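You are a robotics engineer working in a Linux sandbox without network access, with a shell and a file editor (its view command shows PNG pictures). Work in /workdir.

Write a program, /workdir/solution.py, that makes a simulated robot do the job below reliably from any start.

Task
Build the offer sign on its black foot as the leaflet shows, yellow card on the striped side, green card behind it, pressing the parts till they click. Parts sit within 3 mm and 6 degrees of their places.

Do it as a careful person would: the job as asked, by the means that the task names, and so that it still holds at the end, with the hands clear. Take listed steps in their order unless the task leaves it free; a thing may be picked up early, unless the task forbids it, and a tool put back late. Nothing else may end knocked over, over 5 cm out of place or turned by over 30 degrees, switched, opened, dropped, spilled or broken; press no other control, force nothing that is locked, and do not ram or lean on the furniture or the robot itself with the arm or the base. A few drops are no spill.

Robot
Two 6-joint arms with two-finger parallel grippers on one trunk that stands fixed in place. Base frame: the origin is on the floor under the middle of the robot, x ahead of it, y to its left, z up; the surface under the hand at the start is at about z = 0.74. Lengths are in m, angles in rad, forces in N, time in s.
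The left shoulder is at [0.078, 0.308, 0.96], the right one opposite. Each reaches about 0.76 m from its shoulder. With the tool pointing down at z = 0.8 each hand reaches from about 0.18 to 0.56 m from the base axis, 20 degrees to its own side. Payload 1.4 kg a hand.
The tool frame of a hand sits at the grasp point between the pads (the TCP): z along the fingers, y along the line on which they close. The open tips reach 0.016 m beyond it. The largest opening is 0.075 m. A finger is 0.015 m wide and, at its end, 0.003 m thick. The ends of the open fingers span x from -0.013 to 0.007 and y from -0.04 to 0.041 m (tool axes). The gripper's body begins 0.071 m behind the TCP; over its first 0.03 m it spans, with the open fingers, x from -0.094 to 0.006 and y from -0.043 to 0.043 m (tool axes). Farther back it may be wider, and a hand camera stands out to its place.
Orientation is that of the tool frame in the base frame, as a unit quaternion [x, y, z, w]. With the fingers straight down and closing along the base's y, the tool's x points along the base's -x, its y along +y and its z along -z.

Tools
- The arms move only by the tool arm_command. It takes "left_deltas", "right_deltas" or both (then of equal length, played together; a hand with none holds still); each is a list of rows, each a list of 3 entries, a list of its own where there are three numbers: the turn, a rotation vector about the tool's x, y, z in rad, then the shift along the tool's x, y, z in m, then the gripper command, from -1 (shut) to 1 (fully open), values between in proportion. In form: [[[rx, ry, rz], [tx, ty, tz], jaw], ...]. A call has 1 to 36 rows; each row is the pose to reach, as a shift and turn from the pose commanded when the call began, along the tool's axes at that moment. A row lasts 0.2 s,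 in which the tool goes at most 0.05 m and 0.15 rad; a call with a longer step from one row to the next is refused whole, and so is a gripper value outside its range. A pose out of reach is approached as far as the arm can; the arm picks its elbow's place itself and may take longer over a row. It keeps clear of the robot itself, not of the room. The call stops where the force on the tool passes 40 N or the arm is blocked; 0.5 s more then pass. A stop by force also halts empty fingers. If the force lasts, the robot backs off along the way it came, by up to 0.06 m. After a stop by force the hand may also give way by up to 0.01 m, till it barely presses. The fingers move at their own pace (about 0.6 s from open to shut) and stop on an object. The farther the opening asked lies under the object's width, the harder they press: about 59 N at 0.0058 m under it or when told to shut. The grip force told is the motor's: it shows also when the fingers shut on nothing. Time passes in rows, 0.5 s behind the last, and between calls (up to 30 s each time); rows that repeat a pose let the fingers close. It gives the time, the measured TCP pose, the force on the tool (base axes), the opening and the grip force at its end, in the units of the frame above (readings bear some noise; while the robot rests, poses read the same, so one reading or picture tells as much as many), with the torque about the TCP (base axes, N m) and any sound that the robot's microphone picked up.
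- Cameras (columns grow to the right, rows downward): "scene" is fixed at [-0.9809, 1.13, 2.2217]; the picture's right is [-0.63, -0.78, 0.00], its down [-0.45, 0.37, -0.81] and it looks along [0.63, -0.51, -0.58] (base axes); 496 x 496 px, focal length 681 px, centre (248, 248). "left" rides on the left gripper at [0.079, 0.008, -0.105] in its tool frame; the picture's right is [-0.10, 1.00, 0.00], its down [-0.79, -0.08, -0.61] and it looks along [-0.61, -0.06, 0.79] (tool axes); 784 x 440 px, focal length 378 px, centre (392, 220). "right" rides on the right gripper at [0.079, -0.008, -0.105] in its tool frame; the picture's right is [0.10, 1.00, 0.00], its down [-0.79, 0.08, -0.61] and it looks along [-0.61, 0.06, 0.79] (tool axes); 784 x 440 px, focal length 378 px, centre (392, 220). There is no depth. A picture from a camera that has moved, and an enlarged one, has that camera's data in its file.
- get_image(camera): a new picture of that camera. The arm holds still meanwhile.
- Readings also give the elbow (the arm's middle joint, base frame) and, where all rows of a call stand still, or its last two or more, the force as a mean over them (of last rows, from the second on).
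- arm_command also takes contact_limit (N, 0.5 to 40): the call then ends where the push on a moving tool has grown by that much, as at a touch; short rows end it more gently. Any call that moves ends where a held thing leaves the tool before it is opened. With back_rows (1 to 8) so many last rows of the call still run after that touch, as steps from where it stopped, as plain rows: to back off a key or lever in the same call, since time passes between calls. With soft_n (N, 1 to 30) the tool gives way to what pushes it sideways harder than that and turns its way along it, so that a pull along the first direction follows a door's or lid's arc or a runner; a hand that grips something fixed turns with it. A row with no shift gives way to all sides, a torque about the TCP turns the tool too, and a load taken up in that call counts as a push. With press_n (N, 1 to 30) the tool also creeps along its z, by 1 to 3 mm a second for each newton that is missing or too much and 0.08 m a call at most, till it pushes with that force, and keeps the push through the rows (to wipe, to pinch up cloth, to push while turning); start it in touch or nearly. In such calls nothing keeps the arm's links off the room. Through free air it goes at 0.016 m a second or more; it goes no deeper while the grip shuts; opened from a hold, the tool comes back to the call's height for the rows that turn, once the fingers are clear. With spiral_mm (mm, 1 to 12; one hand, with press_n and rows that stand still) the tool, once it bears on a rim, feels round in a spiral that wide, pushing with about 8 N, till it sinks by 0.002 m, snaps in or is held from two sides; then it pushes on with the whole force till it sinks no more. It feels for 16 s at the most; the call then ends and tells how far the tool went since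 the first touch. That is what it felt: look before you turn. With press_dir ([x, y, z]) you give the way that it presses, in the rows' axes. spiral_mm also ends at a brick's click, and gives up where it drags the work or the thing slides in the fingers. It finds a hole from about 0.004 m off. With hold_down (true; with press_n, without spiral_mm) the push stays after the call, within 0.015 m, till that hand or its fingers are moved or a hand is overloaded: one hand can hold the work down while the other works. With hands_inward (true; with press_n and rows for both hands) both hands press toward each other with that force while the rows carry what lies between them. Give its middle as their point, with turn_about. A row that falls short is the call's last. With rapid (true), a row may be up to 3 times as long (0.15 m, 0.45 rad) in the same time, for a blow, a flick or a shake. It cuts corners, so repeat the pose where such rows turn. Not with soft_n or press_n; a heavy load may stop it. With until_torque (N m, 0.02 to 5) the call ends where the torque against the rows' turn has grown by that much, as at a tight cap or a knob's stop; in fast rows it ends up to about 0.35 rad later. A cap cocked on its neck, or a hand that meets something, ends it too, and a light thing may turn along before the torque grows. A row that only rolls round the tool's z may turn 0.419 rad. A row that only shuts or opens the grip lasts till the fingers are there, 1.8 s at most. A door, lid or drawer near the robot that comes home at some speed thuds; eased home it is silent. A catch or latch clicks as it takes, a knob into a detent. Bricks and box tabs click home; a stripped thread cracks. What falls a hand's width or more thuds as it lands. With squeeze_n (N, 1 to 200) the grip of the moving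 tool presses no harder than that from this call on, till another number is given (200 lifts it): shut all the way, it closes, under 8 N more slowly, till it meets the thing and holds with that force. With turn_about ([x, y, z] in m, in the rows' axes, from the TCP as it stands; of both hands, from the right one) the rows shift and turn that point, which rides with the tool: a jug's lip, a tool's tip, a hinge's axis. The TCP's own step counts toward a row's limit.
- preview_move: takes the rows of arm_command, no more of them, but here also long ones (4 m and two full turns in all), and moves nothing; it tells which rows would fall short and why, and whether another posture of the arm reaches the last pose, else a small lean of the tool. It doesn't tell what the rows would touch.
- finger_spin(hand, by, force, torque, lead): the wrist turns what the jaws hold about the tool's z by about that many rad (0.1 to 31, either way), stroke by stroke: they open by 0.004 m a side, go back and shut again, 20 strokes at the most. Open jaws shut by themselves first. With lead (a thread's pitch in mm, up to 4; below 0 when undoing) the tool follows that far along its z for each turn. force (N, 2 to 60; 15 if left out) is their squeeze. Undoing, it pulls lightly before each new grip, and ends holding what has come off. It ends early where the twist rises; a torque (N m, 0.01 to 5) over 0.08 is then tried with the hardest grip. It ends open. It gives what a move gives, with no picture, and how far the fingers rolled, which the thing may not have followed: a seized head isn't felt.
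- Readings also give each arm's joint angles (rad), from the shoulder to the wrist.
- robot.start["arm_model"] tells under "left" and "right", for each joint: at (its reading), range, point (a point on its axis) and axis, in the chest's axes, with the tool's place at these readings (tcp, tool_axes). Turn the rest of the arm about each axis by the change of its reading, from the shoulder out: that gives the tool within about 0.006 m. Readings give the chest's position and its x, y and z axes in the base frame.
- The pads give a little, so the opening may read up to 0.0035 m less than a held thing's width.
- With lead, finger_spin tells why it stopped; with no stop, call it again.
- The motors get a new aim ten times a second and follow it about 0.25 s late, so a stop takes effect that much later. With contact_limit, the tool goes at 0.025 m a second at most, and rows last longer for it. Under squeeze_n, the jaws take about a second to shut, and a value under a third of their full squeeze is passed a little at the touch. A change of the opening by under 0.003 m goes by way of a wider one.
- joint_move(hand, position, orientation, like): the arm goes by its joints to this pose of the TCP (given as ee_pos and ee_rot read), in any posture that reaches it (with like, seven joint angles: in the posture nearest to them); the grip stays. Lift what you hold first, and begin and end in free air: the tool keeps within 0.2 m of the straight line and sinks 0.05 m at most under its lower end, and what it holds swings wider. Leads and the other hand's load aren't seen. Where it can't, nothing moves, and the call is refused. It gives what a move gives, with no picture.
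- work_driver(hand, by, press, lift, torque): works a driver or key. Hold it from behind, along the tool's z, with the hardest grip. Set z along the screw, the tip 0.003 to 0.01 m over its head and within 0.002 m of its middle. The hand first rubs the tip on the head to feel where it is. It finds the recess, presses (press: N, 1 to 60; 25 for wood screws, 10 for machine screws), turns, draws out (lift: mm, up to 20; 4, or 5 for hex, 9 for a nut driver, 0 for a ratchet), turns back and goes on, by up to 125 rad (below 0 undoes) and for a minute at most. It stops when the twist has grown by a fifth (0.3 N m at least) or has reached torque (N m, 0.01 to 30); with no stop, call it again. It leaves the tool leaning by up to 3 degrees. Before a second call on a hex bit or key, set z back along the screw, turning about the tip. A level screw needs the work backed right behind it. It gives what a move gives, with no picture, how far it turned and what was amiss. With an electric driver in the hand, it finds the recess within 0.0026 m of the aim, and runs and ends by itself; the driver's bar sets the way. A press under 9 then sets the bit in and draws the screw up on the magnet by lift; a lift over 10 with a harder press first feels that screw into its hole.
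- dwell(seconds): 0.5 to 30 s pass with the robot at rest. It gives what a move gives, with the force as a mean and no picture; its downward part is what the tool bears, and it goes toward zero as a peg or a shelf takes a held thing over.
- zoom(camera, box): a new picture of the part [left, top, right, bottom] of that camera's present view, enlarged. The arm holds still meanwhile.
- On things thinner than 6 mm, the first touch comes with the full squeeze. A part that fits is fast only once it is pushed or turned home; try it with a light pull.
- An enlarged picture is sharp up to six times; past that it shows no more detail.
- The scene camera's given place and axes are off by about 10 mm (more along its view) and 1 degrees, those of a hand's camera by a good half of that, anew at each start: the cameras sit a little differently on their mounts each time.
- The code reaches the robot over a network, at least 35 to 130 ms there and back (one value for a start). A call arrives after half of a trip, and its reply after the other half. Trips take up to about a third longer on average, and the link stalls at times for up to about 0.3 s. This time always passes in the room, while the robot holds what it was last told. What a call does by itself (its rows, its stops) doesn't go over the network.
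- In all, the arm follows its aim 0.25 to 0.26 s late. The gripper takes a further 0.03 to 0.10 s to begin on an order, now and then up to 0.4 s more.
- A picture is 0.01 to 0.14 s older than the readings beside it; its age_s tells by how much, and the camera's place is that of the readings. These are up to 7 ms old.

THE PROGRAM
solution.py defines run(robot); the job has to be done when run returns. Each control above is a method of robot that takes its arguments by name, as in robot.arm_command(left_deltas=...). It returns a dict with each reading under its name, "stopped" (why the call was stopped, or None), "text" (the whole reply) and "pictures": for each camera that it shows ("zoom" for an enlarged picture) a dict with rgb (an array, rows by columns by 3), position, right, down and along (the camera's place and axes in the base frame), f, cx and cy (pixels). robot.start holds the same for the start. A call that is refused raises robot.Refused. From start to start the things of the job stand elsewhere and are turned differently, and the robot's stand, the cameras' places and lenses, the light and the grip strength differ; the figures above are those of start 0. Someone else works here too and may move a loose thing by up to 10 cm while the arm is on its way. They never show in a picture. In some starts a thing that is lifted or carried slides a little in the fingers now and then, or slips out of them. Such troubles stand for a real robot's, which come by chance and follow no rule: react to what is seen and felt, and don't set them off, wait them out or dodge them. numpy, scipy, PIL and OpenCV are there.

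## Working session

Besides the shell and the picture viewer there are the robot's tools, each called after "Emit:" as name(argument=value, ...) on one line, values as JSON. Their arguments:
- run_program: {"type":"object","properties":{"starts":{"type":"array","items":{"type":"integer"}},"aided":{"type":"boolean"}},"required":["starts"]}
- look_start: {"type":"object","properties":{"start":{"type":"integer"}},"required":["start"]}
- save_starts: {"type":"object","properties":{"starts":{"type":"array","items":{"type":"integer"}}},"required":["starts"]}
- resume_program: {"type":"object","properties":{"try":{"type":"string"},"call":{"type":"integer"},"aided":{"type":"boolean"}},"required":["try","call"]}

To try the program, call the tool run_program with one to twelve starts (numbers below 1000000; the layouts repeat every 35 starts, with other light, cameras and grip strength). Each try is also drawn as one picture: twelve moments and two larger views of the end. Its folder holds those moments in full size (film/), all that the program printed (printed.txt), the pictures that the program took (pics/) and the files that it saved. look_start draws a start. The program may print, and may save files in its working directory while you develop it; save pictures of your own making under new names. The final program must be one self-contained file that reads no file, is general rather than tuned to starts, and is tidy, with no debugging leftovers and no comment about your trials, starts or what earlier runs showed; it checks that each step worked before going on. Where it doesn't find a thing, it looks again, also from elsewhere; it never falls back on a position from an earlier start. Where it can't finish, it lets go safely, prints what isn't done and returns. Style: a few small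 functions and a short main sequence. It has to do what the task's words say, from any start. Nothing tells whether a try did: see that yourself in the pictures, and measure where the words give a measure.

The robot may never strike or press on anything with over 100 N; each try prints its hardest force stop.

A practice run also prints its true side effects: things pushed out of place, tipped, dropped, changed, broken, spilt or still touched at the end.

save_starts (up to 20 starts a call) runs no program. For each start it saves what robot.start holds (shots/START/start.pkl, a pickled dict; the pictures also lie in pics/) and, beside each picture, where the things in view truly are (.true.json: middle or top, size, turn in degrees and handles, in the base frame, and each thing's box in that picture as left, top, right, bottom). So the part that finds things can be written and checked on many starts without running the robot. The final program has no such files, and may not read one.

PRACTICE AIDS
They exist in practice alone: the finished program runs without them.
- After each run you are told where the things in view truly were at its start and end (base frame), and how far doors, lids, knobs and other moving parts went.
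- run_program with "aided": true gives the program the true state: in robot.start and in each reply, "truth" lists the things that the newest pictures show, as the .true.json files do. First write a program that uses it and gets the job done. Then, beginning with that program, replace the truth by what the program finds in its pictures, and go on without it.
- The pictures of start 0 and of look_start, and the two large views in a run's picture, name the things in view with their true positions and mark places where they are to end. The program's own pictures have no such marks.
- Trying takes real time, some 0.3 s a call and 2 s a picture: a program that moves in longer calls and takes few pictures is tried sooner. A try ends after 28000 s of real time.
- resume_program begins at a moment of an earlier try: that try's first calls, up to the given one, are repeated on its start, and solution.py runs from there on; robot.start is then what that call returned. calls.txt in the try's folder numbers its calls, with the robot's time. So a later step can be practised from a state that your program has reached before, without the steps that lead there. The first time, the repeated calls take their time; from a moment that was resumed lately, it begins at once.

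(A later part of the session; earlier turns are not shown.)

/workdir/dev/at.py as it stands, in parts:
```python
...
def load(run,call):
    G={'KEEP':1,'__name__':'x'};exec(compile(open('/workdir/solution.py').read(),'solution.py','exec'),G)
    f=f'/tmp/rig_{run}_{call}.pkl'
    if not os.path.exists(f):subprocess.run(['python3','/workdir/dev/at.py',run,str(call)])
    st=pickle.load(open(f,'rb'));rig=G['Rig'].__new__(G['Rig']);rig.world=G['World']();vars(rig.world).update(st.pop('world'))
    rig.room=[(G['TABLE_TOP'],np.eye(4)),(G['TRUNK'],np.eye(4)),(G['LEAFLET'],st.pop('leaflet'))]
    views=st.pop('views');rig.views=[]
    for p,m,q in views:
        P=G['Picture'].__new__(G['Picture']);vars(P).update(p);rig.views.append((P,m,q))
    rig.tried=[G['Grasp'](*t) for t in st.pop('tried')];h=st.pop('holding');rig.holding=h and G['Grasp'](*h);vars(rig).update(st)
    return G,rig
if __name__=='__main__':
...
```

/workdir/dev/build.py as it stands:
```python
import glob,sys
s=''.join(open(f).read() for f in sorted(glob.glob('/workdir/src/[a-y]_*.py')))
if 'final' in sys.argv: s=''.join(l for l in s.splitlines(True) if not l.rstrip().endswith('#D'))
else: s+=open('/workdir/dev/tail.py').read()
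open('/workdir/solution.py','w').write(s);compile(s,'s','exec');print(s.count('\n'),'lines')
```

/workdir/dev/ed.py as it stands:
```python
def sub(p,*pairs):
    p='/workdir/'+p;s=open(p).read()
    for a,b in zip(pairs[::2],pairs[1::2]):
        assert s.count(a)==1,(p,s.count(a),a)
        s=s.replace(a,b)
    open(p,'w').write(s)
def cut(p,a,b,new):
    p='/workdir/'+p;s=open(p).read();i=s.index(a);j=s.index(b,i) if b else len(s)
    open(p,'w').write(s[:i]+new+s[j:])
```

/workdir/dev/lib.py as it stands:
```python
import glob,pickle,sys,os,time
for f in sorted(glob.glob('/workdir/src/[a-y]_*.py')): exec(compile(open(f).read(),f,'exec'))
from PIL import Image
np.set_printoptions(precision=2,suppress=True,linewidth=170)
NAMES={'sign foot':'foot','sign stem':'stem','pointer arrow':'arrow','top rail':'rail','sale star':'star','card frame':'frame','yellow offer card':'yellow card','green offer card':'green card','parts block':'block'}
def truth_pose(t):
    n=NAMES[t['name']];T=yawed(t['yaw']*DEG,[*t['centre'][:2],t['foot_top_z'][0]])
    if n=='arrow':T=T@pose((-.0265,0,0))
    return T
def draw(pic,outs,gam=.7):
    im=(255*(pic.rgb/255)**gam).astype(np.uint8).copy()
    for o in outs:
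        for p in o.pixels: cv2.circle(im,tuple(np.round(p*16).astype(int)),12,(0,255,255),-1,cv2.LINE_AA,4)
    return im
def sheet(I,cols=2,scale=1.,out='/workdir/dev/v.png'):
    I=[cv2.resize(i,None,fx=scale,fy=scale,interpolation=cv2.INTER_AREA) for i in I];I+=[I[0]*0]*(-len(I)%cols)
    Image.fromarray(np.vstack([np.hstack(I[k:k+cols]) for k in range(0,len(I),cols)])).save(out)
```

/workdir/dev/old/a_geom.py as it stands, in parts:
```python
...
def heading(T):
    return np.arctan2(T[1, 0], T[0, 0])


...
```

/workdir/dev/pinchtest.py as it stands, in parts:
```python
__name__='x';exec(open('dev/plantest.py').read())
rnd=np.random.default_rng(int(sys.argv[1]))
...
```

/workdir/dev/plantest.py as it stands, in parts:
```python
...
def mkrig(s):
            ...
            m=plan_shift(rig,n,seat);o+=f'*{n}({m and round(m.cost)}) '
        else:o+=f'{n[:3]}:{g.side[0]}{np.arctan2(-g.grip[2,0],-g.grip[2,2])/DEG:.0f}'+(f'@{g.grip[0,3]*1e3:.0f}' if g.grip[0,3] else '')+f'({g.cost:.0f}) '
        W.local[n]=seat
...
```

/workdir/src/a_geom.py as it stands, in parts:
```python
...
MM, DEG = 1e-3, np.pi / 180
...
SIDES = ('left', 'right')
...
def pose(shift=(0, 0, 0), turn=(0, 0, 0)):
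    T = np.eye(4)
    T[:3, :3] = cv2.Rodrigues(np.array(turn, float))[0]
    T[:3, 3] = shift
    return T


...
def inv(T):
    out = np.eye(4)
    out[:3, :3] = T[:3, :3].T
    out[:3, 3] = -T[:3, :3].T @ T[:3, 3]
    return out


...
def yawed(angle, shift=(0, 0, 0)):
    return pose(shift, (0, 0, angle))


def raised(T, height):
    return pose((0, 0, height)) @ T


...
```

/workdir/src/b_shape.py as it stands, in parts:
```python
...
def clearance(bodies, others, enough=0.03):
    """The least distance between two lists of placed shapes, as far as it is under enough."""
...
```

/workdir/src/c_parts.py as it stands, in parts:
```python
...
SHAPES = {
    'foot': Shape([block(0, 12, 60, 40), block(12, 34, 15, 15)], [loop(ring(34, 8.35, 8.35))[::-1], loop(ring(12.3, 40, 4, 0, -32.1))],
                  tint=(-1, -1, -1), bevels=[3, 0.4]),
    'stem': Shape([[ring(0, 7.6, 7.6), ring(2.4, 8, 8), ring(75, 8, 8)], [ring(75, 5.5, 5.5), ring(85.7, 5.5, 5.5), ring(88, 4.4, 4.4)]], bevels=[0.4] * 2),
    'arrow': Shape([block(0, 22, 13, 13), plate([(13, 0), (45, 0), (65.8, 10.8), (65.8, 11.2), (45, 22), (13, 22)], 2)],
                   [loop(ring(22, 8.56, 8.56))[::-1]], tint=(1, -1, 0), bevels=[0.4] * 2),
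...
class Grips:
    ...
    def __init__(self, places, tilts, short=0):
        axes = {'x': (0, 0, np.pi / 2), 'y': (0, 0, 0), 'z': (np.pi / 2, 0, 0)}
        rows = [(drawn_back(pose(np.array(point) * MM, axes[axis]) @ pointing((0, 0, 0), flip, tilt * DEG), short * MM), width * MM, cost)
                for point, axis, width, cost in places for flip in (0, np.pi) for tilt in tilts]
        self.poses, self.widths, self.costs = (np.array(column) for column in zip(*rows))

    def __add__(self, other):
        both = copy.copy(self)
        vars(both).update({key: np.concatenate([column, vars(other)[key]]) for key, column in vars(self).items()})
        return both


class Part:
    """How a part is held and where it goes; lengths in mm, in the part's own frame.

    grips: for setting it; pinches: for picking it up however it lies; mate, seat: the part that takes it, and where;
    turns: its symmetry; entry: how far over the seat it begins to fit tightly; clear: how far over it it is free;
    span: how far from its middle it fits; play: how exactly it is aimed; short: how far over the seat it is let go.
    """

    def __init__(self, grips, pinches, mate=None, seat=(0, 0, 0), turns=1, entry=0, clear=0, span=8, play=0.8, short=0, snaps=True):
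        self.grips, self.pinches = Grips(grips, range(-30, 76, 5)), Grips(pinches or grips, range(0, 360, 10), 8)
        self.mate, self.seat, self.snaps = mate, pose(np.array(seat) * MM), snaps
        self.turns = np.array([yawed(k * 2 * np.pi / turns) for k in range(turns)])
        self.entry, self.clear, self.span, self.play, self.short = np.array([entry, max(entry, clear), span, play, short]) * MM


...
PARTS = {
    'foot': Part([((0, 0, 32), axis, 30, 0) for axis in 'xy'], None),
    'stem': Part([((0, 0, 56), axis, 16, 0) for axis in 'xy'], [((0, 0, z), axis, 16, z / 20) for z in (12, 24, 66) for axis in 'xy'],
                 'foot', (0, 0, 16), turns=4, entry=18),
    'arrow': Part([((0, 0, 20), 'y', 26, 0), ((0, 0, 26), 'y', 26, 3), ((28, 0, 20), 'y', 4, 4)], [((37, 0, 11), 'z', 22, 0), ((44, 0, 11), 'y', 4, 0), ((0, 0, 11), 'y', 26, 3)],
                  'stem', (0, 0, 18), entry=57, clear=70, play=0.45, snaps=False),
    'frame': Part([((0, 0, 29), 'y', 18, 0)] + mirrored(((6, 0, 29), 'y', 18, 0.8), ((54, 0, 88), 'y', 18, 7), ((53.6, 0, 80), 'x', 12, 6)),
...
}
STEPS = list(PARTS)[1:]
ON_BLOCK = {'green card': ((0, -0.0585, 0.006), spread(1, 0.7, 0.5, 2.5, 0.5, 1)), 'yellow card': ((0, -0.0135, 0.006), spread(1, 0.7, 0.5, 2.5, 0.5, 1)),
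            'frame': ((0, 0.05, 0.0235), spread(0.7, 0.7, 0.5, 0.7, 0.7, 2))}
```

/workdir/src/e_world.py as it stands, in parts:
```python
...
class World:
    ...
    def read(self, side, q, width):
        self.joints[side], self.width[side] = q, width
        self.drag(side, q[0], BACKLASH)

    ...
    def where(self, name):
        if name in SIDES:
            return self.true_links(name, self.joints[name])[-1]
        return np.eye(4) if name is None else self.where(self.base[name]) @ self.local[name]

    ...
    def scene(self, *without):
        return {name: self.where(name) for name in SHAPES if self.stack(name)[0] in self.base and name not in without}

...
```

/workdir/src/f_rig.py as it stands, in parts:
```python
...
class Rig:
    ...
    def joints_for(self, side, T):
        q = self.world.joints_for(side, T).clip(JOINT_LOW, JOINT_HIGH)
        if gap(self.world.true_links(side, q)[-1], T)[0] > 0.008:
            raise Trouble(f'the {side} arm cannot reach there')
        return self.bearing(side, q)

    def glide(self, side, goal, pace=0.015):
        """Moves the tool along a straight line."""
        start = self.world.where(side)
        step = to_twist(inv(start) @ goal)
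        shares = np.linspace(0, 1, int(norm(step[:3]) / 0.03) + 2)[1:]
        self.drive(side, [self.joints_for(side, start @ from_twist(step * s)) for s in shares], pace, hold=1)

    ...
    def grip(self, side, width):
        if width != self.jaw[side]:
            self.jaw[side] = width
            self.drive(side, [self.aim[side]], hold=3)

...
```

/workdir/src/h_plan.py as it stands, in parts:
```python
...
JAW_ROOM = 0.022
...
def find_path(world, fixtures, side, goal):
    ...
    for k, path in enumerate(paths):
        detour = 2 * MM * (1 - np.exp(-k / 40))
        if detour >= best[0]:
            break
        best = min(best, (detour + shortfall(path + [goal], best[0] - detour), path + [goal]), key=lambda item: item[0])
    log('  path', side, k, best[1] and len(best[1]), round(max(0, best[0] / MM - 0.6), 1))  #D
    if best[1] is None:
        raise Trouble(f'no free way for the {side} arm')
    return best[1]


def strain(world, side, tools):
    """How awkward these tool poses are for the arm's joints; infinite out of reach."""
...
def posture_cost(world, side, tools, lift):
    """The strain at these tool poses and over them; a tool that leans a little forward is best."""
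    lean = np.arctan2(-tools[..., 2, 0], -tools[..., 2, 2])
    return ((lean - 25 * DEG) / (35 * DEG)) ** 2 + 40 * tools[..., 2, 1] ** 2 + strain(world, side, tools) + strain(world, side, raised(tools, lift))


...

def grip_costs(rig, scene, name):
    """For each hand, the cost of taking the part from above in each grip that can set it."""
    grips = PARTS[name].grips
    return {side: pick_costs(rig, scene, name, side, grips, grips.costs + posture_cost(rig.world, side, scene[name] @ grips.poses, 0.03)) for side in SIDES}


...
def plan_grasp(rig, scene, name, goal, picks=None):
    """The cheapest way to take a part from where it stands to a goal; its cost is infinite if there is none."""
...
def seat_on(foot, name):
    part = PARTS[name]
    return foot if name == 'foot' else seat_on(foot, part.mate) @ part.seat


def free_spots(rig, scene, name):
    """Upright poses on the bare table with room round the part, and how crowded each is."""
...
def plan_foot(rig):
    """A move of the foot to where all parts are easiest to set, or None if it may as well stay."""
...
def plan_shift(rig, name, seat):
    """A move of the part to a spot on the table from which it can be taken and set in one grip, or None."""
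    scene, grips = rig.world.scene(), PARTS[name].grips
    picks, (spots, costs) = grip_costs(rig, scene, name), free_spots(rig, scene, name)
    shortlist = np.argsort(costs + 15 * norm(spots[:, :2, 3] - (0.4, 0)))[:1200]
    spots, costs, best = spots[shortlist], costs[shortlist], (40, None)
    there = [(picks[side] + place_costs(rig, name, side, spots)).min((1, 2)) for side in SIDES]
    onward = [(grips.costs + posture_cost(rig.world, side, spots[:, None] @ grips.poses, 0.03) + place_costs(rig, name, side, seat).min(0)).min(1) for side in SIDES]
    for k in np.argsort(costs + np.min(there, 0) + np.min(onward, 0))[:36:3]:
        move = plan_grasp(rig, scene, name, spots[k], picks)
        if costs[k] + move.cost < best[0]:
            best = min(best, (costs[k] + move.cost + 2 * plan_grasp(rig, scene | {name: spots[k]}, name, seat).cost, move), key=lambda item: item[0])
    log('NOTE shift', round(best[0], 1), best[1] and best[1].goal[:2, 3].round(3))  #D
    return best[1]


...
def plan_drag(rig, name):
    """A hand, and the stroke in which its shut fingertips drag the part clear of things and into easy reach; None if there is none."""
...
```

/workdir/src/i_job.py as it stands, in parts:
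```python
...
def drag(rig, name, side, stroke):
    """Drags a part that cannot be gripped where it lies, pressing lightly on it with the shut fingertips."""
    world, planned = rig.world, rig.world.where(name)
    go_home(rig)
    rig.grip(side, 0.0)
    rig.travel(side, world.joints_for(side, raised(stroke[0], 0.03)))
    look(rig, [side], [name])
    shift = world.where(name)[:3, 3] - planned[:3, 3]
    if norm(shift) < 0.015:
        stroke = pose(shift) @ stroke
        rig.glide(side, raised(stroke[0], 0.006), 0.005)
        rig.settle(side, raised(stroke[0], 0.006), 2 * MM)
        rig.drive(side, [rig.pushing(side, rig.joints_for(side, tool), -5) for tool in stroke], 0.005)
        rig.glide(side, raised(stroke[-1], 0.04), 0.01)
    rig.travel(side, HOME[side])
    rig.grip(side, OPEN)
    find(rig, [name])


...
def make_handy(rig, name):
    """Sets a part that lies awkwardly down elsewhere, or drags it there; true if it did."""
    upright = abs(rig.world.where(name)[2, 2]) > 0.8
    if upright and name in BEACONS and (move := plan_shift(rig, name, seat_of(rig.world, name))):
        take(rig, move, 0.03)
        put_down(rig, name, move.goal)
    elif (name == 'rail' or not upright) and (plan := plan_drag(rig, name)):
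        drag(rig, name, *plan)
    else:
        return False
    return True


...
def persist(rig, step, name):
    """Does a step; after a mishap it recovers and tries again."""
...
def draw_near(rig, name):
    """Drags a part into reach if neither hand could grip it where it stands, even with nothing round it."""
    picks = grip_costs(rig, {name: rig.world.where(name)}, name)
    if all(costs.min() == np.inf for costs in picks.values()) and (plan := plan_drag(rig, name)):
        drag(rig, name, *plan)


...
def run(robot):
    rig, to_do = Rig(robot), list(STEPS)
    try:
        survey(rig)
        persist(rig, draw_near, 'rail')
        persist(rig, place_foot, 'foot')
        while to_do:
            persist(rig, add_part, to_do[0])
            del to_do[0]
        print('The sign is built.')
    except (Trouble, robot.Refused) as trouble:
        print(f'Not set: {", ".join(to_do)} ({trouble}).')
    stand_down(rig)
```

```bash
cd /workdir && cp -r src dev/old/src_c8 && cat > /tmp/e.py <<'EOF'
from ed import *
sub('src/c_parts.py',"axes = {'x': (0, 0, np.pi / 2), 'y': (0, 0, 0), 'z': (np.pi / 2, 0, 0)}",
"axes = {'x': (0, 0, np.pi / 2), 'y': (0, 0, 0), 'z': (np.pi / 2, 0, 0), 'x+y': (0, 0, -np.pi / 4), 'x-y': (0, 0, np.pi / 4)}",
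"""    'arrow': Part([((0, 0, 20), 'y', 26, 0), ((0, 0, 26), 'y', 26, 3), ((28, 0, 20), 'y', 4, 4)], [((37, 0, 11), 'z', 22, 0), ((44, 0, 11), 'y', 4, 0), ((0, 0, 11), 'y', 26, 3)],
""","""    'arrow': Part([((0, 0, 20), 'y', 26, 0), ((0, 0, 26), 'y', 26, 3), ((28, 0, 20), 'y', 4, 4), ((0, 0, 20), 'x+y', 36, 5), ((0, 0, 20), 'x-y', 36, 5)],
                  [((37, 0, 11), 'z', 22, 0), ((44, 0, 11), 'y', 4, 0), ((0, 0, 11), 'y', 26, 3)],
""")
sub('dev/at.py',"    return G,rig","    rig.world.swing={s:q[0] for s,q in rig.world.joints.items()}\n    return G,rig")
sub('dev/plantest.py',"""(f'@{g.grip[0,3]*1e3:.0f}' if g.grip[0,3] else '')""","""(f'@{g.grip[0,3]*1e3:.0f}' if g.grip[0,3] else '')+'D'*(n=='arrow' and g.width>.03)""")
EOF
PYTHONPATH=dev:$PYTHONPATH python3 /tmp/e.py && python3 dev/build.py && (python3 dev/plantest.py 23 4 & python3 dev/plantest.py 22 13; wait)
```

```text
1927 lines
23 24s r3 0.16->0.44,-0.23,-165 ste:r25(1) *arrow(None) fra:l55@54(10) gre:r35(2) yel:r45(4) rai:r25(1) sta:r25(2) Traceback (most recent call last):
  File "/workdir/dev/plantest.py", line 28, in <module>
    else:o+=f'{n[:3]}:{g.side[0]}{np.arctan2(-g.grip[2,0],-g.grip[2,2])/DEG:.0f}'+(f'@{g.grip[0,3]*1e3:.0f}' if g.grip[0,3] else '')+'D'*(n=='arrow' and g.width>.03)+f'({g.cost:.0f}) '
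                                                                                                                                     ~~~^^~~~~~~~~~~~~~~~~~~~~~~~~~~~
TypeError: can't multiply sequence by non-int of type 'numpy.bool'
Traceback (most recent call last):
  File "/workdir/dev/plantest.py", line 28, in <module>
    else:o+=f'{n[:3]}:{g.side[0]}{np.arctan2(-g.grip[2,0],-g.grip[2,2])/DEG:.0f}'+(f'@{g.grip[0,3]*1e3:.0f}' if g.grip[0,3] else '')+'D'*(n=='arrow' and g.width>.03)+f'({g.cost:.0f}) '
                                                                                                                                     ~~~^^~~~~~~~~~~~~~~~~~~~~~~~~~~~
TypeError: can't multiply sequence by non-int of type 'numpy.bool'
```

```bash
cd /workdir && sed -i "s/'D'\*(n=='arrow' and g.width>.03)/'D'*int(n=='arrow' and g.width>.03)/" dev/plantest.py && cat > /tmp/t23.py <<'EOF'
import sys
src=open('dev/plantest.py').read().split("if __name__")[0]
exec(src)
log=print
rig=mkrig(23);W=rig.world
sc=W.scene();g=PARTS['arrow'].grips
for side in SIDES:
  tools=sc['arrow']@g.poses
  pc=posture_cost(W,side,tools,0.03)
  for k in [k for k in np.argsort(pc) if k>=132 and pc[k]<30][:12]:
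    arm=W.arm(side,W.joints_for(side,tools[k]),g.widths[k]+JAW_ROOM)
    print(side,k,round(np.arccos(-tools[k][2,2])/DEG),round(pc[k],1),{n:[round(clearance([a],[(SHAPES[n],T)])*1e3) for a in arm[:4]] for n,T in sc.items() if n in('arrow','block','frame','foot')},[round(clearance(arm,[r])*1e3) for r in rig.room])
EOF
python3 /tmp/t23.py
```

```text
left 190 40 0.2 {'foot': [30, 30, 30, 30], 'arrow': [7, 8, 30, 30], 'frame': [18, 26, -9, -7], 'block': [25, 23, 27, -1]} [4, 30, 30]
left 191 45 0.3 {'foot': [30, 30, 30, 30], 'arrow': [7, 8, 30, 30], 'frame': [16, 22, -15, -5], 'block': [24, 20, 24, -10]} [4, 30, 30]
left 189 35 0.4 {'foot': [30, 30, 30, 30], 'arrow': [7, 7, 30, 30], 'frame': [22, 29, -4, -7], 'block': [26, 25, 30, 12]} [3, 30, 23]
left 192 50 0.5 {'foot': [30, 30, 30, 30], 'arrow': [7, 7, 30, 30], 'frame': [14, 17, -18, 0], 'block': [23, 19, 21, -11]} [-4, 30, 29]
left 193 55 0.7 {'foot': [30, 30, 30, 30], 'arrow': [7, 7, 26, 30], 'frame': [14, 13, -23, 5], 'block': [21, 16, 18, -11]} [-17, 30, 29]
left 194 60 1.0 {'foot': [30, 30, 30, 30], 'arrow': [7, 7, 27, 30], 'frame': [14, 9, -24, 10], 'block': [19, 13, 15, -11]} [-29, 30, 29]
left 195 65 1.3 {'foot': [30, 30, 30, 30], 'arrow': [7, 8, 28, 30], 'frame': [14, 8, -24, 12], 'block': [17, 11, 12, -11]} [-41, 30, 29]
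left 196 70 1.7 {'foot': [30, 30, 30, 30], 'arrow': [7, 8, 29, 30], 'frame': [14, 8, -24, 14], 'block': [13, 7, 8, -11]} [-49, 30, 29]
left 197 75 2.1 {'foot': [30, 30, 30, 30], 'arrow': [7, 9, 30, 30], 'frame': [14, 8, -24, 14], 'block': [10, 4, 4, -11]} [-50, 30, 29]
left 188 30 7.3 {'foot': [30, 30, 30, 30], 'arrow': [7, 7, 30, 30], 'frame': [22, 29, 0, -7], 'block': [27, 28, 30, 25]} [3, 30, 15]
right 171 55 1.6 {'foot': [30, 30, 30, -14], 'arrow': [5, 9, 26, 30], 'frame': [30, 4, 11, 30], 'block': [30, 2, 30, 30]} [-17, 30, 22]
right 172 60 1.8 {'foot': [30, 30, 30, -14], 'arrow': [5, 10, 22, 30], 'frame': [30, 4, 10, 30], 'block': [30, 2, 30, 30]} [-29, 30, 22]
right 173 65 2.2 {'foot': [30, 30, 30, -10], 'arrow': [3, 10, 21, 30], 'frame': [30, 4, 11, 30], 'block': [30, 2, 30, 30]} [-41, 30, 22]
right 170 50 2.4 {'foot': [30, 30, 30, -9], 'arrow': [6, 9, 29, 30], 'frame': [30, 4, 11, 30], 'block': [30, 2, 30, 30]} [-4, 30, 22]
right 174 70 2.6 {'foot': [30, 30, 30, 0], 'arrow': [1, 11, 17, 30], 'frame': [30, 8, 14, 30], 'block': [30, 2, 30, 30]} [-49, 30, 21]
right 175 75 3.1 {'foot': [30, 30, 26, 1], 'arrow': [-1, 11, 14, 30], 'frame': [30, 13, 21, 30], 'block': [30, 2, 30, 30]} [-50, 30, 21]
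right 197 75 14.0 {'foot': [30, 30, 30, 30], 'arrow': [6, 9, 30, 30], 'frame': [12, 8, -24, 15], 'block': [8, 4, 4, -11]} [-50, 30, 29]
```

```bash
cd /workdir && (python3 dev/plantest.py 4 13 & python3 dev/plantest.py 22 7; wait)
```

```text
22 34s r4 0.03->0.44,-0.02,150 ste:r20(1) arr:r35D(8) fra:l25@6(4) gre:l35(2) yel:l35(4) rai:l30(2) sta:l30(2) 
4 35s stay ste:l20(1) arr:l-10(11) fra:l25@6(4) gre:r40(2) yel:l35(5) rai:l30(2) sta:l25(3) 
13 29s r4 0.08->0.31,-0.10,120 ste:r15(1) arr:r-10(5) fra:r25(7) gre:l30(2) yel:l35(4) rai:r15(2) sta:r10(14) 
7 33s stay ste:r20(1) arr:r15(3) fra:l25(6) gre:l50(5) yel:l50(6) rai:r25(3) sta:r30(10) 
```

```bash
cd /workdir && cat > /tmp/e.py <<'EOF'
from ed import *
sub('src/c_parts.py',"""        return both
""","""        return both

    def askew(self, angle):
        \"\"\"The grips from another heading. Only a thin blade swings into line as the fingers close on it.\"\"\"
        turned = copy.copy(self)
        turned.poses, turned.costs = veered(self.poses, angle), self.costs + np.where(self.widths < 5 * MM, 1, np.inf if angle else 1)
        return turned
""",
"""((28, 0, 20), 'y', 4, 4), ((0, 0, 20), 'x+y', 36, 5), ((0, 0, 20), 'x-y', 36, 5)],
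                  [((37""","""((28, 0, 20), 'y', 4, 4), ((40, 0, 20), 'y', 4, 6),
                   ((0, 0, 20), 'x+y', 36, 5), ((0, 0, 20), 'x-y', 36, 5)],
                  [((37""")
sub('src/h_plan.py','''def grip_costs(rig, scene, name):
    """For each hand, the cost of taking the part from above in each grip that can set it."""
    grips = PARTS[name].grips
''','''def grip_costs(rig, scene, name, skew=0.0):
    """For each hand, the cost of taking the part from above in each grip that can set it."""
    grips = PARTS[name].grips.askew(skew)
''',
'''    picks, (spots, costs) = grip_costs(rig, scene, name), free_spots(rig, scene, name)
''','''    skews = {angle: grip_costs(rig, scene, name, angle) for angle in np.array([0, 25, -25, 40, -40]) * DEG}
    skew = min(skews, key=lambda angle: min(costs.min() for costs in skews[angle].values()) + 5 * abs(angle))
    picks, (spots, costs) = skews[skew], free_spots(rig, scene, name)
''',
'''    return best[1]


def plan_meeting''','''    if move := best[1]:
        return move._replace(grip=veered(move.grip, skew), turn=move.turn @ move.grip @ inv(veered(move.grip, skew)))


def plan_meeting''',
"log('NOTE shift', round(best[0], 1),","log('NOTE shift', round(skew / DEG), round(best[0], 1),")
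EOF
PYTHONPATH=dev:$PYTHONPATH python3 /tmp/e.py; sed -n 1,128p src/a_geom.py
```

```text
"""Builds the offer sign: stem, arrow, frame, green card, yellow card, top rail and star on the foot.

Every part has a small solid model whose edges are fitted to the hand cameras' pictures. One Kalman
filter holds the parts' poses and the arms' reading errors. One hand sets a part, the other watches.
"""
import collections
import contextlib
import copy
import functools
import itertools

import cv2
import numpy as np
from scipy.spatial import ConvexHull
from scipy.spatial.transform import Rotation

MM, DEG = 1e-3, np.pi / 180
TABLE = 0.74
SIDES = ('left', 'right')
OTHER = {'left': 'right', 'right': 'left'}
UP = np.array([0.0, 0.0, 1.0])


class Trouble(Exception):
    """A step did not work."""


# ---------------------------------------------------------------- poses

def norm(v):
    return np.linalg.norm(v, axis=-1)


def unit(v):
    return v / (norm(v)[..., None] + 1e-12)


def pose(shift=(0, 0, 0), turn=(0, 0, 0)):
    T = np.eye(4)
    T[:3, :3] = cv2.Rodrigues(np.array(turn, float))[0]
    T[:3, 3] = shift
    return T


def from_twist(x):
    return pose(x[:3], x[3:])


def to_twist(T):
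    R = T[:3, :3]
    w = np.array([R[2, 1] - R[1, 2], R[0, 2] - R[2, 0], R[1, 0] - R[0, 1]]) / 2
    sine, cosine = norm(w), (np.trace(R) - 1) / 2
    if cosine < -0.9:
        return np.r_[T[:3, 3], Rotation.from_matrix(R).as_rotvec()]
    return np.r_[T[:3, 3], w * (np.arctan2(sine, cosine) / sine if sine > 1e-9 else 1.0)]


def inv(T):
    out = np.eye(4)
    out[:3, :3] = T[:3, :3].T
    out[:3, 3] = -T[:3, :3].T @ T[:3, 3]
    return out


def adjoint(T):
    """Turns a small twist in the frame T into the same motion in the frame that T is given in."""
    (x, y, z), A = T[:3, 3], np.zeros((6, 6))
    A[:3, :3] = A[3:, 3:] = T[:3, :3]
    A[:3, 3:] = np.array([[0, -z, y], [z, 0, -x], [-y, x, 0]]) @ T[:3, :3]
    return A


def apply(T, points):
    return np.asarray(points) @ T[:3, :3].T + T[:3, 3]


def yawed(angle, shift=(0, 0, 0)):
    return pose(shift, (0, 0, angle))


def raised(T, height):
    return pose((0, 0, height)) @ T


def drawn_back(T, distance):
    return T @ pose((0, 0, -distance))


def gap(A, B):
    """Distance and angle between two poses."""
    x = to_twist(inv(A) @ B)
    return norm(x[:3]), norm(x[3:])


def spread(*values):
    """Standard deviations of a twist, given in mm and degrees."""
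    return np.array(values) * np.repeat([MM, DEG], 3)


# ---------------------------------------------------------------- arm kinematics

SHOULDER = {'left': np.array([0.06, 0.3, 0.96]), 'right': np.array([0.06, -0.3, 0.96])}
SHOULDER_OUT, UPPER_ARM, WRIST_DROP = 0.02, 0.264, 0.074
FOREARM, FOREARM_SKEW = np.hypot(0.245, 0.06), np.arctan2(0.06, 0.245)
WRIST_TO_TCP = np.array([0.044, 0.0, 0.1663])
JOINT_LOW, JOINT_HIGH = np.array([-2.0, -1.3, 0.4, -1.535, -1.535, -2.059]), np.array([2.0, 2.0, 3.0, 1.535, 1.535, 2.059])
STIFFNESS = np.array([80.0, 80.0, 80.0, 10.0, 10.0, 10.0])
LINK_MASSES = ((1, (0, 0, 0.13), 1.3), (2, (0, 0, 0.125), 1.0), (2, (0, 0, 0.25), 0.45), (3, (0, 0, -0.07), 0.45), (5, (0, 0, -0.056), 0.8))
DOWN = pose(turn=(0, np.pi, 0))


def pointing(place, yaw, tilt):
    """A tool pose whose fingers lean forward from straight down."""
    return yawed(yaw, place) @ pose(turn=(0, -tilt, 0)) @ DOWN


def solve_arm(side, T):
    """The joint angles for one or many tool poses; out of reach, the elbow's lies beyond its limit."""
    x, y, z = np.moveaxis(T[..., :3, 3] - T[..., :3, :3] @ WRIST_TO_TCP - SHOULDER[side], -1, 0)
    swing, R = np.arctan2(y, x), np.moveaxis(T[..., :3, :3] * (-1, 1, -1), (-2, -1), (0, 1))
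    out, across = np.cos(swing) * R[0] + np.sin(swing) * R[1], np.cos(swing) * R[1] - np.sin(swing) * R[0]
    pitch, lean, roll = np.arctan2(out[2], R[2, 2]), -np.arcsin(np.clip(across[2], -1, 1)), np.arctan2(across[0], across[1])
    r, z = np.hypot(x, y) + WRIST_DROP * np.sin(pitch) - SHOULDER_OUT, z + WRIST_DROP * np.cos(pitch)
    a, b, d = UPPER_ARM, FOREARM, np.hypot(r, z)
    lift = np.arctan2(r, z) - np.arccos(np.clip((a * a + d * d - b * b) / (2 * a * d), -1, 1))
    bend = np.arccos(np.clip((d * d - a * a - b * b) / (2 * a * b), -1, 1)) + FOREARM_SKEW
    return np.stack([swing, lift, bend, pitch + np.pi - lift - bend, lean, roll], -1)
```

```bash
cd /workdir && cat > /tmp/e.py <<'EOF'
from ed import *
sub('src/c_parts.py',"self.costs + np.where(self.widths < 5 * MM, 1, np.inf if angle else 1)","np.where((self.widths < 5 * MM) | (angle == 0), self.costs, np.inf)")
sub('src/a_geom.py','''def gap(A, B):''','''def veered(T, angle):
    """One or many poses turned about the vertical through their own origins."""
    return np.concatenate([yawed(angle) @ T[..., :3], T[..., 3:]], -1)


def gap(A, B):''')
EOF
PYTHONPATH=dev:$PYTHONPATH python3 /tmp/e.py; python3 dev/build.py; cat > /tmp/t23.py <<'EOF'
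import sys
src=open('dev/plantest.py').read().split("if __name__")[0]
exec(src)
log=print
rig=mkrig(23);W=rig.world
for a in (0,25,-25,40,-40):
    p=grip_costs(rig,W.scene(),'arrow',a*DEG);print(a,{s:(round(p[s].min(),1),int(p[s].argmin())) for s in p})
m=plan_shift(rig,'arrow',seat_on(W.where('foot'),'arrow'));print(m)
EOF
python3 /tmp/t23.py & python3 dev/plantest.py 23; wait
```

```text
1942 lines
0 {'left': (np.float64(inf), 0), 'right': (np.float64(inf), 0)}
25 {'left': (np.float64(inf), 0), 'right': (np.float64(inf), 0)}
-25 {'left': (np.float64(inf), 0), 'right': (np.float64(inf), 0)}
40 {'left': (np.float64(inf), 0), 'right': (np.float64(inf), 0)}
-40 {'left': (np.float64(inf), 0), 'right': (np.float64(inf), 0)}
NOTE shift 0 40 None
None
23 25s r3 0.16->0.44,-0.23,-165 ste:r25(1) *arrow(None) fra:l55@54(10) gre:r35(2) yel:r45(4) rai:r25(1) sta:r25(2) 
```

```bash
cd /workdir && cat > /tmp/t23.py <<'EOF'
import sys
src=open('dev/plantest.py').read().split("if __name__")[0]
exec(src)
log=print
rig=mkrig(23);W=rig.world
sc=W.scene()
for a in (0,15,25,40,-40,-60):
 g=PARTS['arrow'].grips.askew(a*DEG)
 for side in SIDES:
  tools=sc['arrow']@g.poses
  pc=posture_cost(W,side,tools,0.03)+g.costs
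  for k in [k for k in np.argsort(pc) if 132<=k<176 and pc[k]<30][:4]:
    arm=W.arm(side,W.joints_for(side,tools[k]),g.widths[k]+JAW_ROOM)
    print(a,side,k,round(np.arccos(-tools[k][2,2])/DEG),round(pc[k],1),{n:[round(clearance([a],[(SHAPES[n],T)])*1e3) for a in arm[:4]] for n,T in sc.items() if n in('arrow','block','frame','foot')},[round(clearance(arm,[r])*1e3) for r in rig.room])
EOF
python3 /tmp/t23.py
```

```text
0 left 149 55 8.4 {'foot': [30, 30, 30, 30], 'arrow': [7, 7, 19, 30], 'frame': [11, 30, 0, -1], 'block': [21, 30, 25, -13]} [-17, 30, 24]
0 left 150 60 8.4 {'foot': [30, 30, 30, 30], 'arrow': [5, 5, 17, 30], 'frame': [11, 30, 0, 4], 'block': [17, 30, 20, -19]} [-29, 30, 23]
0 left 151 65 8.8 {'foot': [30, 30, 30, 30], 'arrow': [3, 3, 13, 30], 'frame': [11, 30, 0, 11], 'block': [15, 30, 15, -11]} [-41, 30, 23]
0 left 152 70 9.3 {'foot': [30, 30, 30, 30], 'arrow': [2, 1, 9, 30], 'frame': [11, 30, -4, 11], 'block': [10, 30, 10, -9]} [-49, 30, 23]
15 left 148 50 7.0 {'foot': [30, 30, 30, 30], 'arrow': [7, 6, 22, 30], 'frame': [20, 30, -6, -19], 'block': [24, 30, 29, -11]} [-4, 30, 22]
15 left 149 55 7.3 {'foot': [30, 30, 30, 30], 'arrow': [7, 4, 19, 30], 'frame': [18, 30, -9, -12], 'block': [22, 30, 25, -11]} [-17, 30, 22]
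15 left 147 45 7.5 {'foot': [30, 30, 30, 30], 'arrow': [7, 6, 25, 30], 'frame': [23, 30, 2, -18], 'block': [27, 30, 30, -10]} [4, 30, 22]
15 left 150 60 7.6 {'foot': [30, 30, 30, 30], 'arrow': [7, 3, 16, 30], 'frame': [16, 30, -9, -6], 'block': [18, 26, 20, -11]} [-29, 30, 23]
25 left 147 45 6.7 {'foot': [30, 30, 30, 30], 'arrow': [4, 4, 25, 30], 'frame': [25, 27, 5, -12], 'block': [30, 30, 30, -10]} [4, 30, 22]
25 left 148 50 6.7 {'foot': [30, 30, 30, 30], 'arrow': [4, 3, 22, 30], 'frame': [22, 27, -8, -11], 'block': [28, 28, 29, -11]} [-4, 30, 22]
25 left 149 55 7.0 {'foot': [30, 30, 30, 30], 'arrow': [4, 2, 19, 30], 'frame': [21, 24, -18, -8], 'block': [25, 25, 25, -11]} [-17, 30, 22]
25 left 150 60 7.3 {'foot': [30, 30, 30, 30], 'arrow': [4, 1, 16, 30], 'frame': [19, 23, -25, -7], 'block': [22, 22, 20, -11]} [-29, 30, 22]
40 left 147 45 6.4 {'foot': [30, 30, 30, 30], 'arrow': [0, 1, 25, 30], 'frame': [26, 25, 5, -5], 'block': [30, 26, 30, -10]} [4, 30, 23]
40 left 148 50 6.5 {'foot': [30, 30, 30, 30], 'arrow': [0, 0, 23, 30], 'frame': [26, 22, -7, -7], 'block': [30, 24, 29, -11]} [-4, 30, 23]
40 left 149 55 6.8 {'foot': [30, 30, 30, 30], 'arrow': [0, -1, 19, 30], 'frame': [26, 21, -20, -6], 'block': [30, 20, 25, -11]} [-17, 30, 23]
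40 left 150 60 7.0 {'foot': [30, 30, 30, 30], 'arrow': [1, -1, 16, 30], 'frame': [23, 19, -23, -6], 'block': [29, 17, 20, -11]} [-29, 30, 23]
40 right 153 75 17.6 {'foot': [30, 30, 30, 30], 'arrow': [0, -4, 11, 30], 'frame': [24, 18, -19, -1], 'block': [18, 6, 7, -11]} [-50, 30, 23]
-40 right 171 55 8.2 {'foot': [30, 30, 30, -15], 'arrow': [2, -1, 30, 30], 'frame': [30, 30, 30, 30], 'block': [30, 30, 30, 30]} [-17, 30, 23]
-40 right 172 60 8.2 {'foot': [30, 27, 30, -10], 'arrow': [2, -2, 30, 30], 'frame': [30, 30, 30, 30], 'block': [30, 30, 30, 30]} [-29, 30, 23]
-40 right 173 65 8.6 {'foot': [29, 24, 25, -6], 'arrow': [2, -2, 30, 30], 'frame': [30, 30, 30, 30], 'block': [30, 30, 30, 30]} [-41, 30, 23]
-40 right 174 70 9.1 {'foot': [24, 21, 20, -7], 'arrow': [2, -2, 30, 30], 'frame': [30, 30, 30, 30], 'block': [30, 30, 30, 30]} [-49, 30, 23]
-60 right 170 50 6.8 {'foot': [30, 30, 30, -10], 'arrow': [0, -2, 30, 30], 'frame': [30, 30, 30, 30], 'block': [30, 30, 30, 30]} [-4, 30, 22]
-60 right 171 55 7.0 {'foot': [30, 30, 30, -10], 'arrow': [0, -2, 30, 30], 'frame': [30, 30, 30, 30], 'block': [30, 30, 30, 30]} [-17, 30, 22]
-60 right 169 45 7.1 {'foot': [30, 30, 30, -3], 'arrow': [0, -2, 30, 30], 'frame': [30, 30, 30, 30], 'block': [30, 30, 30, 30]} [4, 30, 22]
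-60 right 172 60 7.3 {'foot': [29, 30, 30, -10], 'arrow': [-1, -2, 30, 30], 'frame': [30, 30, 30, 30], 'block': [30, 30, 30, 30]} [-29, 30, 22]
```

```bash
cd /workdir && grep -E "NOTE|TROUBLE|STEP|TEXT" runs/048_start163/log.txt | cut -c1-220 | head -20; grep -E "NOTE|TROUBLE|STEP|TEXT" runs/047_start128/log.txt | cut -c1-220 | head; cat dev/pics.py; sed -n 48,70p runs/048_start163/calls.txt | cut -c1-150
```

```text
[16] STEP stem 1.1 right [0.    0.    0.056] 25
[45] TEXT None ['heard: snap']
[51] NOTE drag 13.3 ('right', [[0.601, 0.035, 0.772], [0.611, -0.004, 0.772]], array([ 0.57,  0.48, -0.67]))
[66] TROUBLE arrow no way to take hold of the arrow
[72] NOTE drag 9.1 ('right', [[0.601, 0.004, 0.774], [0.501, 0.004, 0.774]], array([ 0.54,  0.2 , -0.82]))
[120] TROUBLE arrow could not find the arrow
[159] TROUBLE arrow could not find the arrow
[198] TROUBLE arrow could not find the arrow
[219] TEXT None ['heard: thud']
[221] TEXT None ['heard: thud']
[234] TROUBLE arrow could not find the arrow
[267] TROUBLE arrow could not find the arrow
[300] TROUBLE arrow could not find the arrow
[16] STEP stem 1.0 right [0.    0.    0.056] 25
[44] TEXT None ['heard: snap']
[50] NOTE drag 23.1 ('right', [[0.612, 0.016, 0.774], [0.525, -0.034, 0.774]], array([ 0.56,  0.32, -0.77]))
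[63] TROUBLE arrow no way to take hold of the arrow
[69] NOTE drag 23.1 ('right', [[0.614, 0.016, 0.773], [0.527, -0.034, 0.773]], array([ 0.56,  0.32, -0.77]))
[83] TROUBLE arrow no way to take hold of the arrow
[89] NOTE drag 23.4 ('right', [[0.615, 0.017, 0.774], [0.528, -0.033, 0.774]], array([ 0.56,  0.32, -0.77]))
[103] TROUBLE arrow no way to take hold of the arrow
[109] NOTE drag 23.6 ('right', [[0.617, 0.018, 0.774], [0.53, -0.032, 0.774]], array([ 0.56,  0.32, -0.77]))
[123] TROUBLE arrow no way to take hold of the arrow
"""pics.py run call...: the pictures taken at these calls"""
from PIL import Image
import glob,sys,pickle,os
run=sys.argv[1]
start,calls=pickle.load(open(f'/workdir/runs/{run}/calls.pkl','rb'))
files=iter([f for f in sorted(glob.glob(f'/workdir/runs/{run}/pics/*.png'),key=lambda f:int(os.path.basename(f).split('_')[0])) if not os.path.basename(f).startswith('000')])
at={k+1:[next(files) for _ in r['pictures']] for k,(n,a,r) in enumerate(calls)}
f=[]
for a in sys.argv[2:]:
    lo,*hi=map(int,a.split('-'))
    for c in range(lo,(hi or [lo])[0]+1): f+=[(c,x) for x in at[c]]
from PIL import ImageDraw
im=Image.new('RGB',(1568,440*((len(f)+1)//2)))
for k,(c,x) in enumerate(f):
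    p=Image.open(x).rotate(180);ImageDraw.Draw(p).text((4,4),f'{c} {os.path.basename(x)}',fill=(255,255,0));im.paste(p,(784*(k%2),440*(k//2)))
im.save('/workdir/dev/v.png');print([c for c,_ in f])
48 92.8 s arm_command
49 94.8 s arm_command
50 94.9 s zoom
51 95.0 s zoom
52 102.0 s arm_command
53 107.3 s arm_command
54 108.8 s arm_command
55 115.3 s arm_command
56 115.4 s zoom
57 117.5 s arm_command
58 122.7 s arm_command
59 125.7 s arm_command
60 131.8 s arm_command
61 134.0 s arm_command
62 137.3 s arm_command
63 137.4 s get_image
64 139.8 s zoom
65 144.2 s arm_command
66 144.3 s get_image
67 144.8 s get_image
68 146.5 s zoom
69 149.5 s zoom
70 150.6 s get_image
```

```bash
cd /workdir && cp dev/old/src_c8/{a_geom,h_plan}.py src/ && cat > /tmp/e.py <<'EOF'
from ed import *
cut('src/c_parts.py','''
    def askew(self''','''

class Part''','')
sub('src/c_parts.py',"""((40, 0, 20), 'y', 4, 6),
                   ((0, 0, 20), 'x+y'""","""((0, 0, 20), 'x+y'""",
"STEPS = list(PARTS)[1:]\n","STEPS = list(PARTS)[1:]\nSQUAT = ('arrow', 'rail')\n")
sub('src/i_job.py',"""        rig.glide(side, raised(stroke[-1], 0.04), 0.01)
""","""        rig.glide(side, raised(stroke[-1], 0.002), 0.004)
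        for width in (0.005, 0.0) * 2:
            rig.grip(side, width)
        rig.glide(side, raised(stroke[-1], 0.04), 0.01)
""",
'''pressing lightly on it with the shut fingertips."""''','''pressing lightly on it with the shut fingertips, and shakes them free."""''',
"elif (name == 'rail' or not upright)","elif (name in SQUAT or not upright)",
'''    """Drags a part into reach if neither hand could grip it where it stands, even with nothing round it."""
    picks = grip_costs(rig, {name: rig.world.where(name)}, name)
    if all(costs.min() == np.inf for costs in picks.values()) and (plan := plan_drag(rig, name)):
        drag(rig, name, *plan)
''','''    """Drags a part out while neither hand could grip it where it stands, even with the earlier parts gone."""
    for _ in range(3):
        picks = grip_costs(rig, rig.world.scene('foot', *STEPS[:STEPS.index(name)]), name)
        if min(costs.min() for costs in picks.values()) < np.inf or not (plan := plan_drag(rig, name)):
            return
        drag(rig, name, *plan)
''',
"        persist(rig, draw_near, 'rail')\n","        for name in SQUAT:\n            persist(rig, draw_near, name)\n")
EOF
PYTHONPATH=dev:$PYTHONPATH python3 /tmp/e.py; python3 dev/build.py; sed -n 48,64p src/c_parts.py; cat > /tmp/t3.py <<'EOF'
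import sys
src=open('dev/plantest.py').read().split("if __name__")[0]
exec(src)
log=print
for s in range(35):
    rig=mkrig(s);W=rig.world;o=[]
    for name in SQUAT:
        picks = grip_costs(rig, W.scene('foot', *STEPS[:STEPS.index(name)]), name)
        o.append(round(min(c.min() for c in picks.values()),1))
        if o[-1]==np.inf: plan_drag(rig,name)
    print(s,*o,end=' | ')
EOF
python3 /tmp/t3.py
```

```text
1934 lines
TABLE_TOP = Shape([block(640, 740, 800, 1200, 600)], step=200)
LEAFLET = Shape([[ring(740, 100, 600, 100), ring(1010, 100, 600, 180)]], step=200)


class Grips:
    """Tool poses in a part's frame, from (point in mm, closing axis, width in mm, cost), at these tilts about the closing axis."""

    def __init__(self, places, tilts, short=0):
        axes = {'x': (0, 0, np.pi / 2), 'y': (0, 0, 0), 'z': (np.pi / 2, 0, 0), 'x+y': (0, 0, -np.pi / 4), 'x-y': (0, 0, np.pi / 4)}
        rows = [(drawn_back(pose(np.array(point) * MM, axes[axis]) @ pointing((0, 0, 0), flip, tilt * DEG), short * MM), width * MM, cost)
                for point, axis, width, cost in places for flip in (0, np.pi) for tilt in tilts]
        self.poses, self.widths, self.costs = (np.array(column) for column in zip(*rows))

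    def __add__(self, other):
        both = copy.copy(self)
        vars(both).update({key: np.concatenate([column, vars(other)[key]]) for key, column in vars(self).items()})
        return both
0 0.9 0.3 | 1 1.0 0.2 | 2 0.2 0.4 | 3 0.7 0.4 | 4 4.4 0.3 | 5 0.4 0.3 | 6 0.3 0.4 | 7 0.5 0.4 | 8 1.4 0.3 | 9 0.7 1.5 | 10 0.5 0.3 | 11 1.2 0.8 | 12 1.9 0.7 | 13 2.0 0.2 | 14 0.2 0.4 | 15 0.3 0.2 | 16 2.2 0.3 | 17 1.5 0.2 | 18 0.4 0.3 | 19 0.3 0.4 | 20 0.3 0.3 | 21 1.4 0.2 | 22 1.7 0.3 | NOTE drag 14.6 ('right', [[0.604, 0.036, 0.772], [0.624, 0.002, 0.772]], array([ 0.57,  0.48, -0.67]))
23 inf 0.3 | 24 0.3 0.5 | 25 0.3 0.4 | 26 0.3 0.5 | 27 0.4 0.3 | 28 0.4 0.5 | 29 0.2 0.4 | 30 1.5 0.3 | 31 1.6 0.8 | 32 0.3 1.0 | NOTE drag 8.8 ('left', [[0.22, 0.03, 0.767], [0.269, -0.019, 0.767]], array([ 0.,  0., -1.]))
33 0.4 inf | 34 0.5 0.4 | 
```

```bash
cd /workdir && cat > /tmp/t3.py <<'EOF'
import sys
src=open('dev/plantest.py').read().split("if __name__")[0]
exec(src)
log=print
for late in (0,1):
    rig=mkrig(23);W=rig.world;name='arrow'
    if late: W.local['stem']=seat_on(W.where('foot'),'stem')
    for k in range(4):
        picks = grip_costs(rig, W.scene('foot', *STEPS[:STEPS.index(name)]), name)
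        c=min(c.min() for c in picks.values());print('pick',c, plan_grasp(rig,W.scene(),name,seat_on(W.where('foot'),name)).cost)
        if c<np.inf:break
        p=plan_drag(rig,name)
        if not p:break
        W.local[name]=pose(p[1][-1][:3,3]-p[1][0][:3,3])@W.local[name]
    if not late: plan_foot(rig)
    else: plan_shift(rig,name,seat_on(W.where('foot'),name))
EOF
python3 /tmp/t3.py
```

```text
pick inf inf
NOTE drag 14.6 ('right', [[0.604, 0.036, 0.772], [0.624, 0.002, 0.772]], array([ 0.57,  0.48, -0.67]))
pick inf inf
NOTE drag 11.2 ('right', [[0.622, 0.005, 0.772], [0.522, 0.005, 0.772]], array([ 0.7 ,  0.25, -0.67]))
pick 6.759108116066161 inf
  foot stays 42.0
  foot to [ 0.45 -0.23] -165 46.1 40.4
  foot to [ 0.4  -0.24] -165 46.5 40.8
  foot to [ 0.54 -0.2 ] -150 46.5 40.8
  foot to [ 0.51 -0.23] -150 46.7 40.8
  foot to [ 0.4  -0.23] -135 46.8 53.0
  foot to [ 0.47 -0.26] -165 46.9 40.9
pick inf inf
NOTE drag 13.8 ('right', [[0.604, 0.036, 0.772], [0.615, -0.002, 0.772]], array([ 0.57,  0.48, -0.67]))
pick 13.505294669579436 inf
NOTE shift 40 None
```

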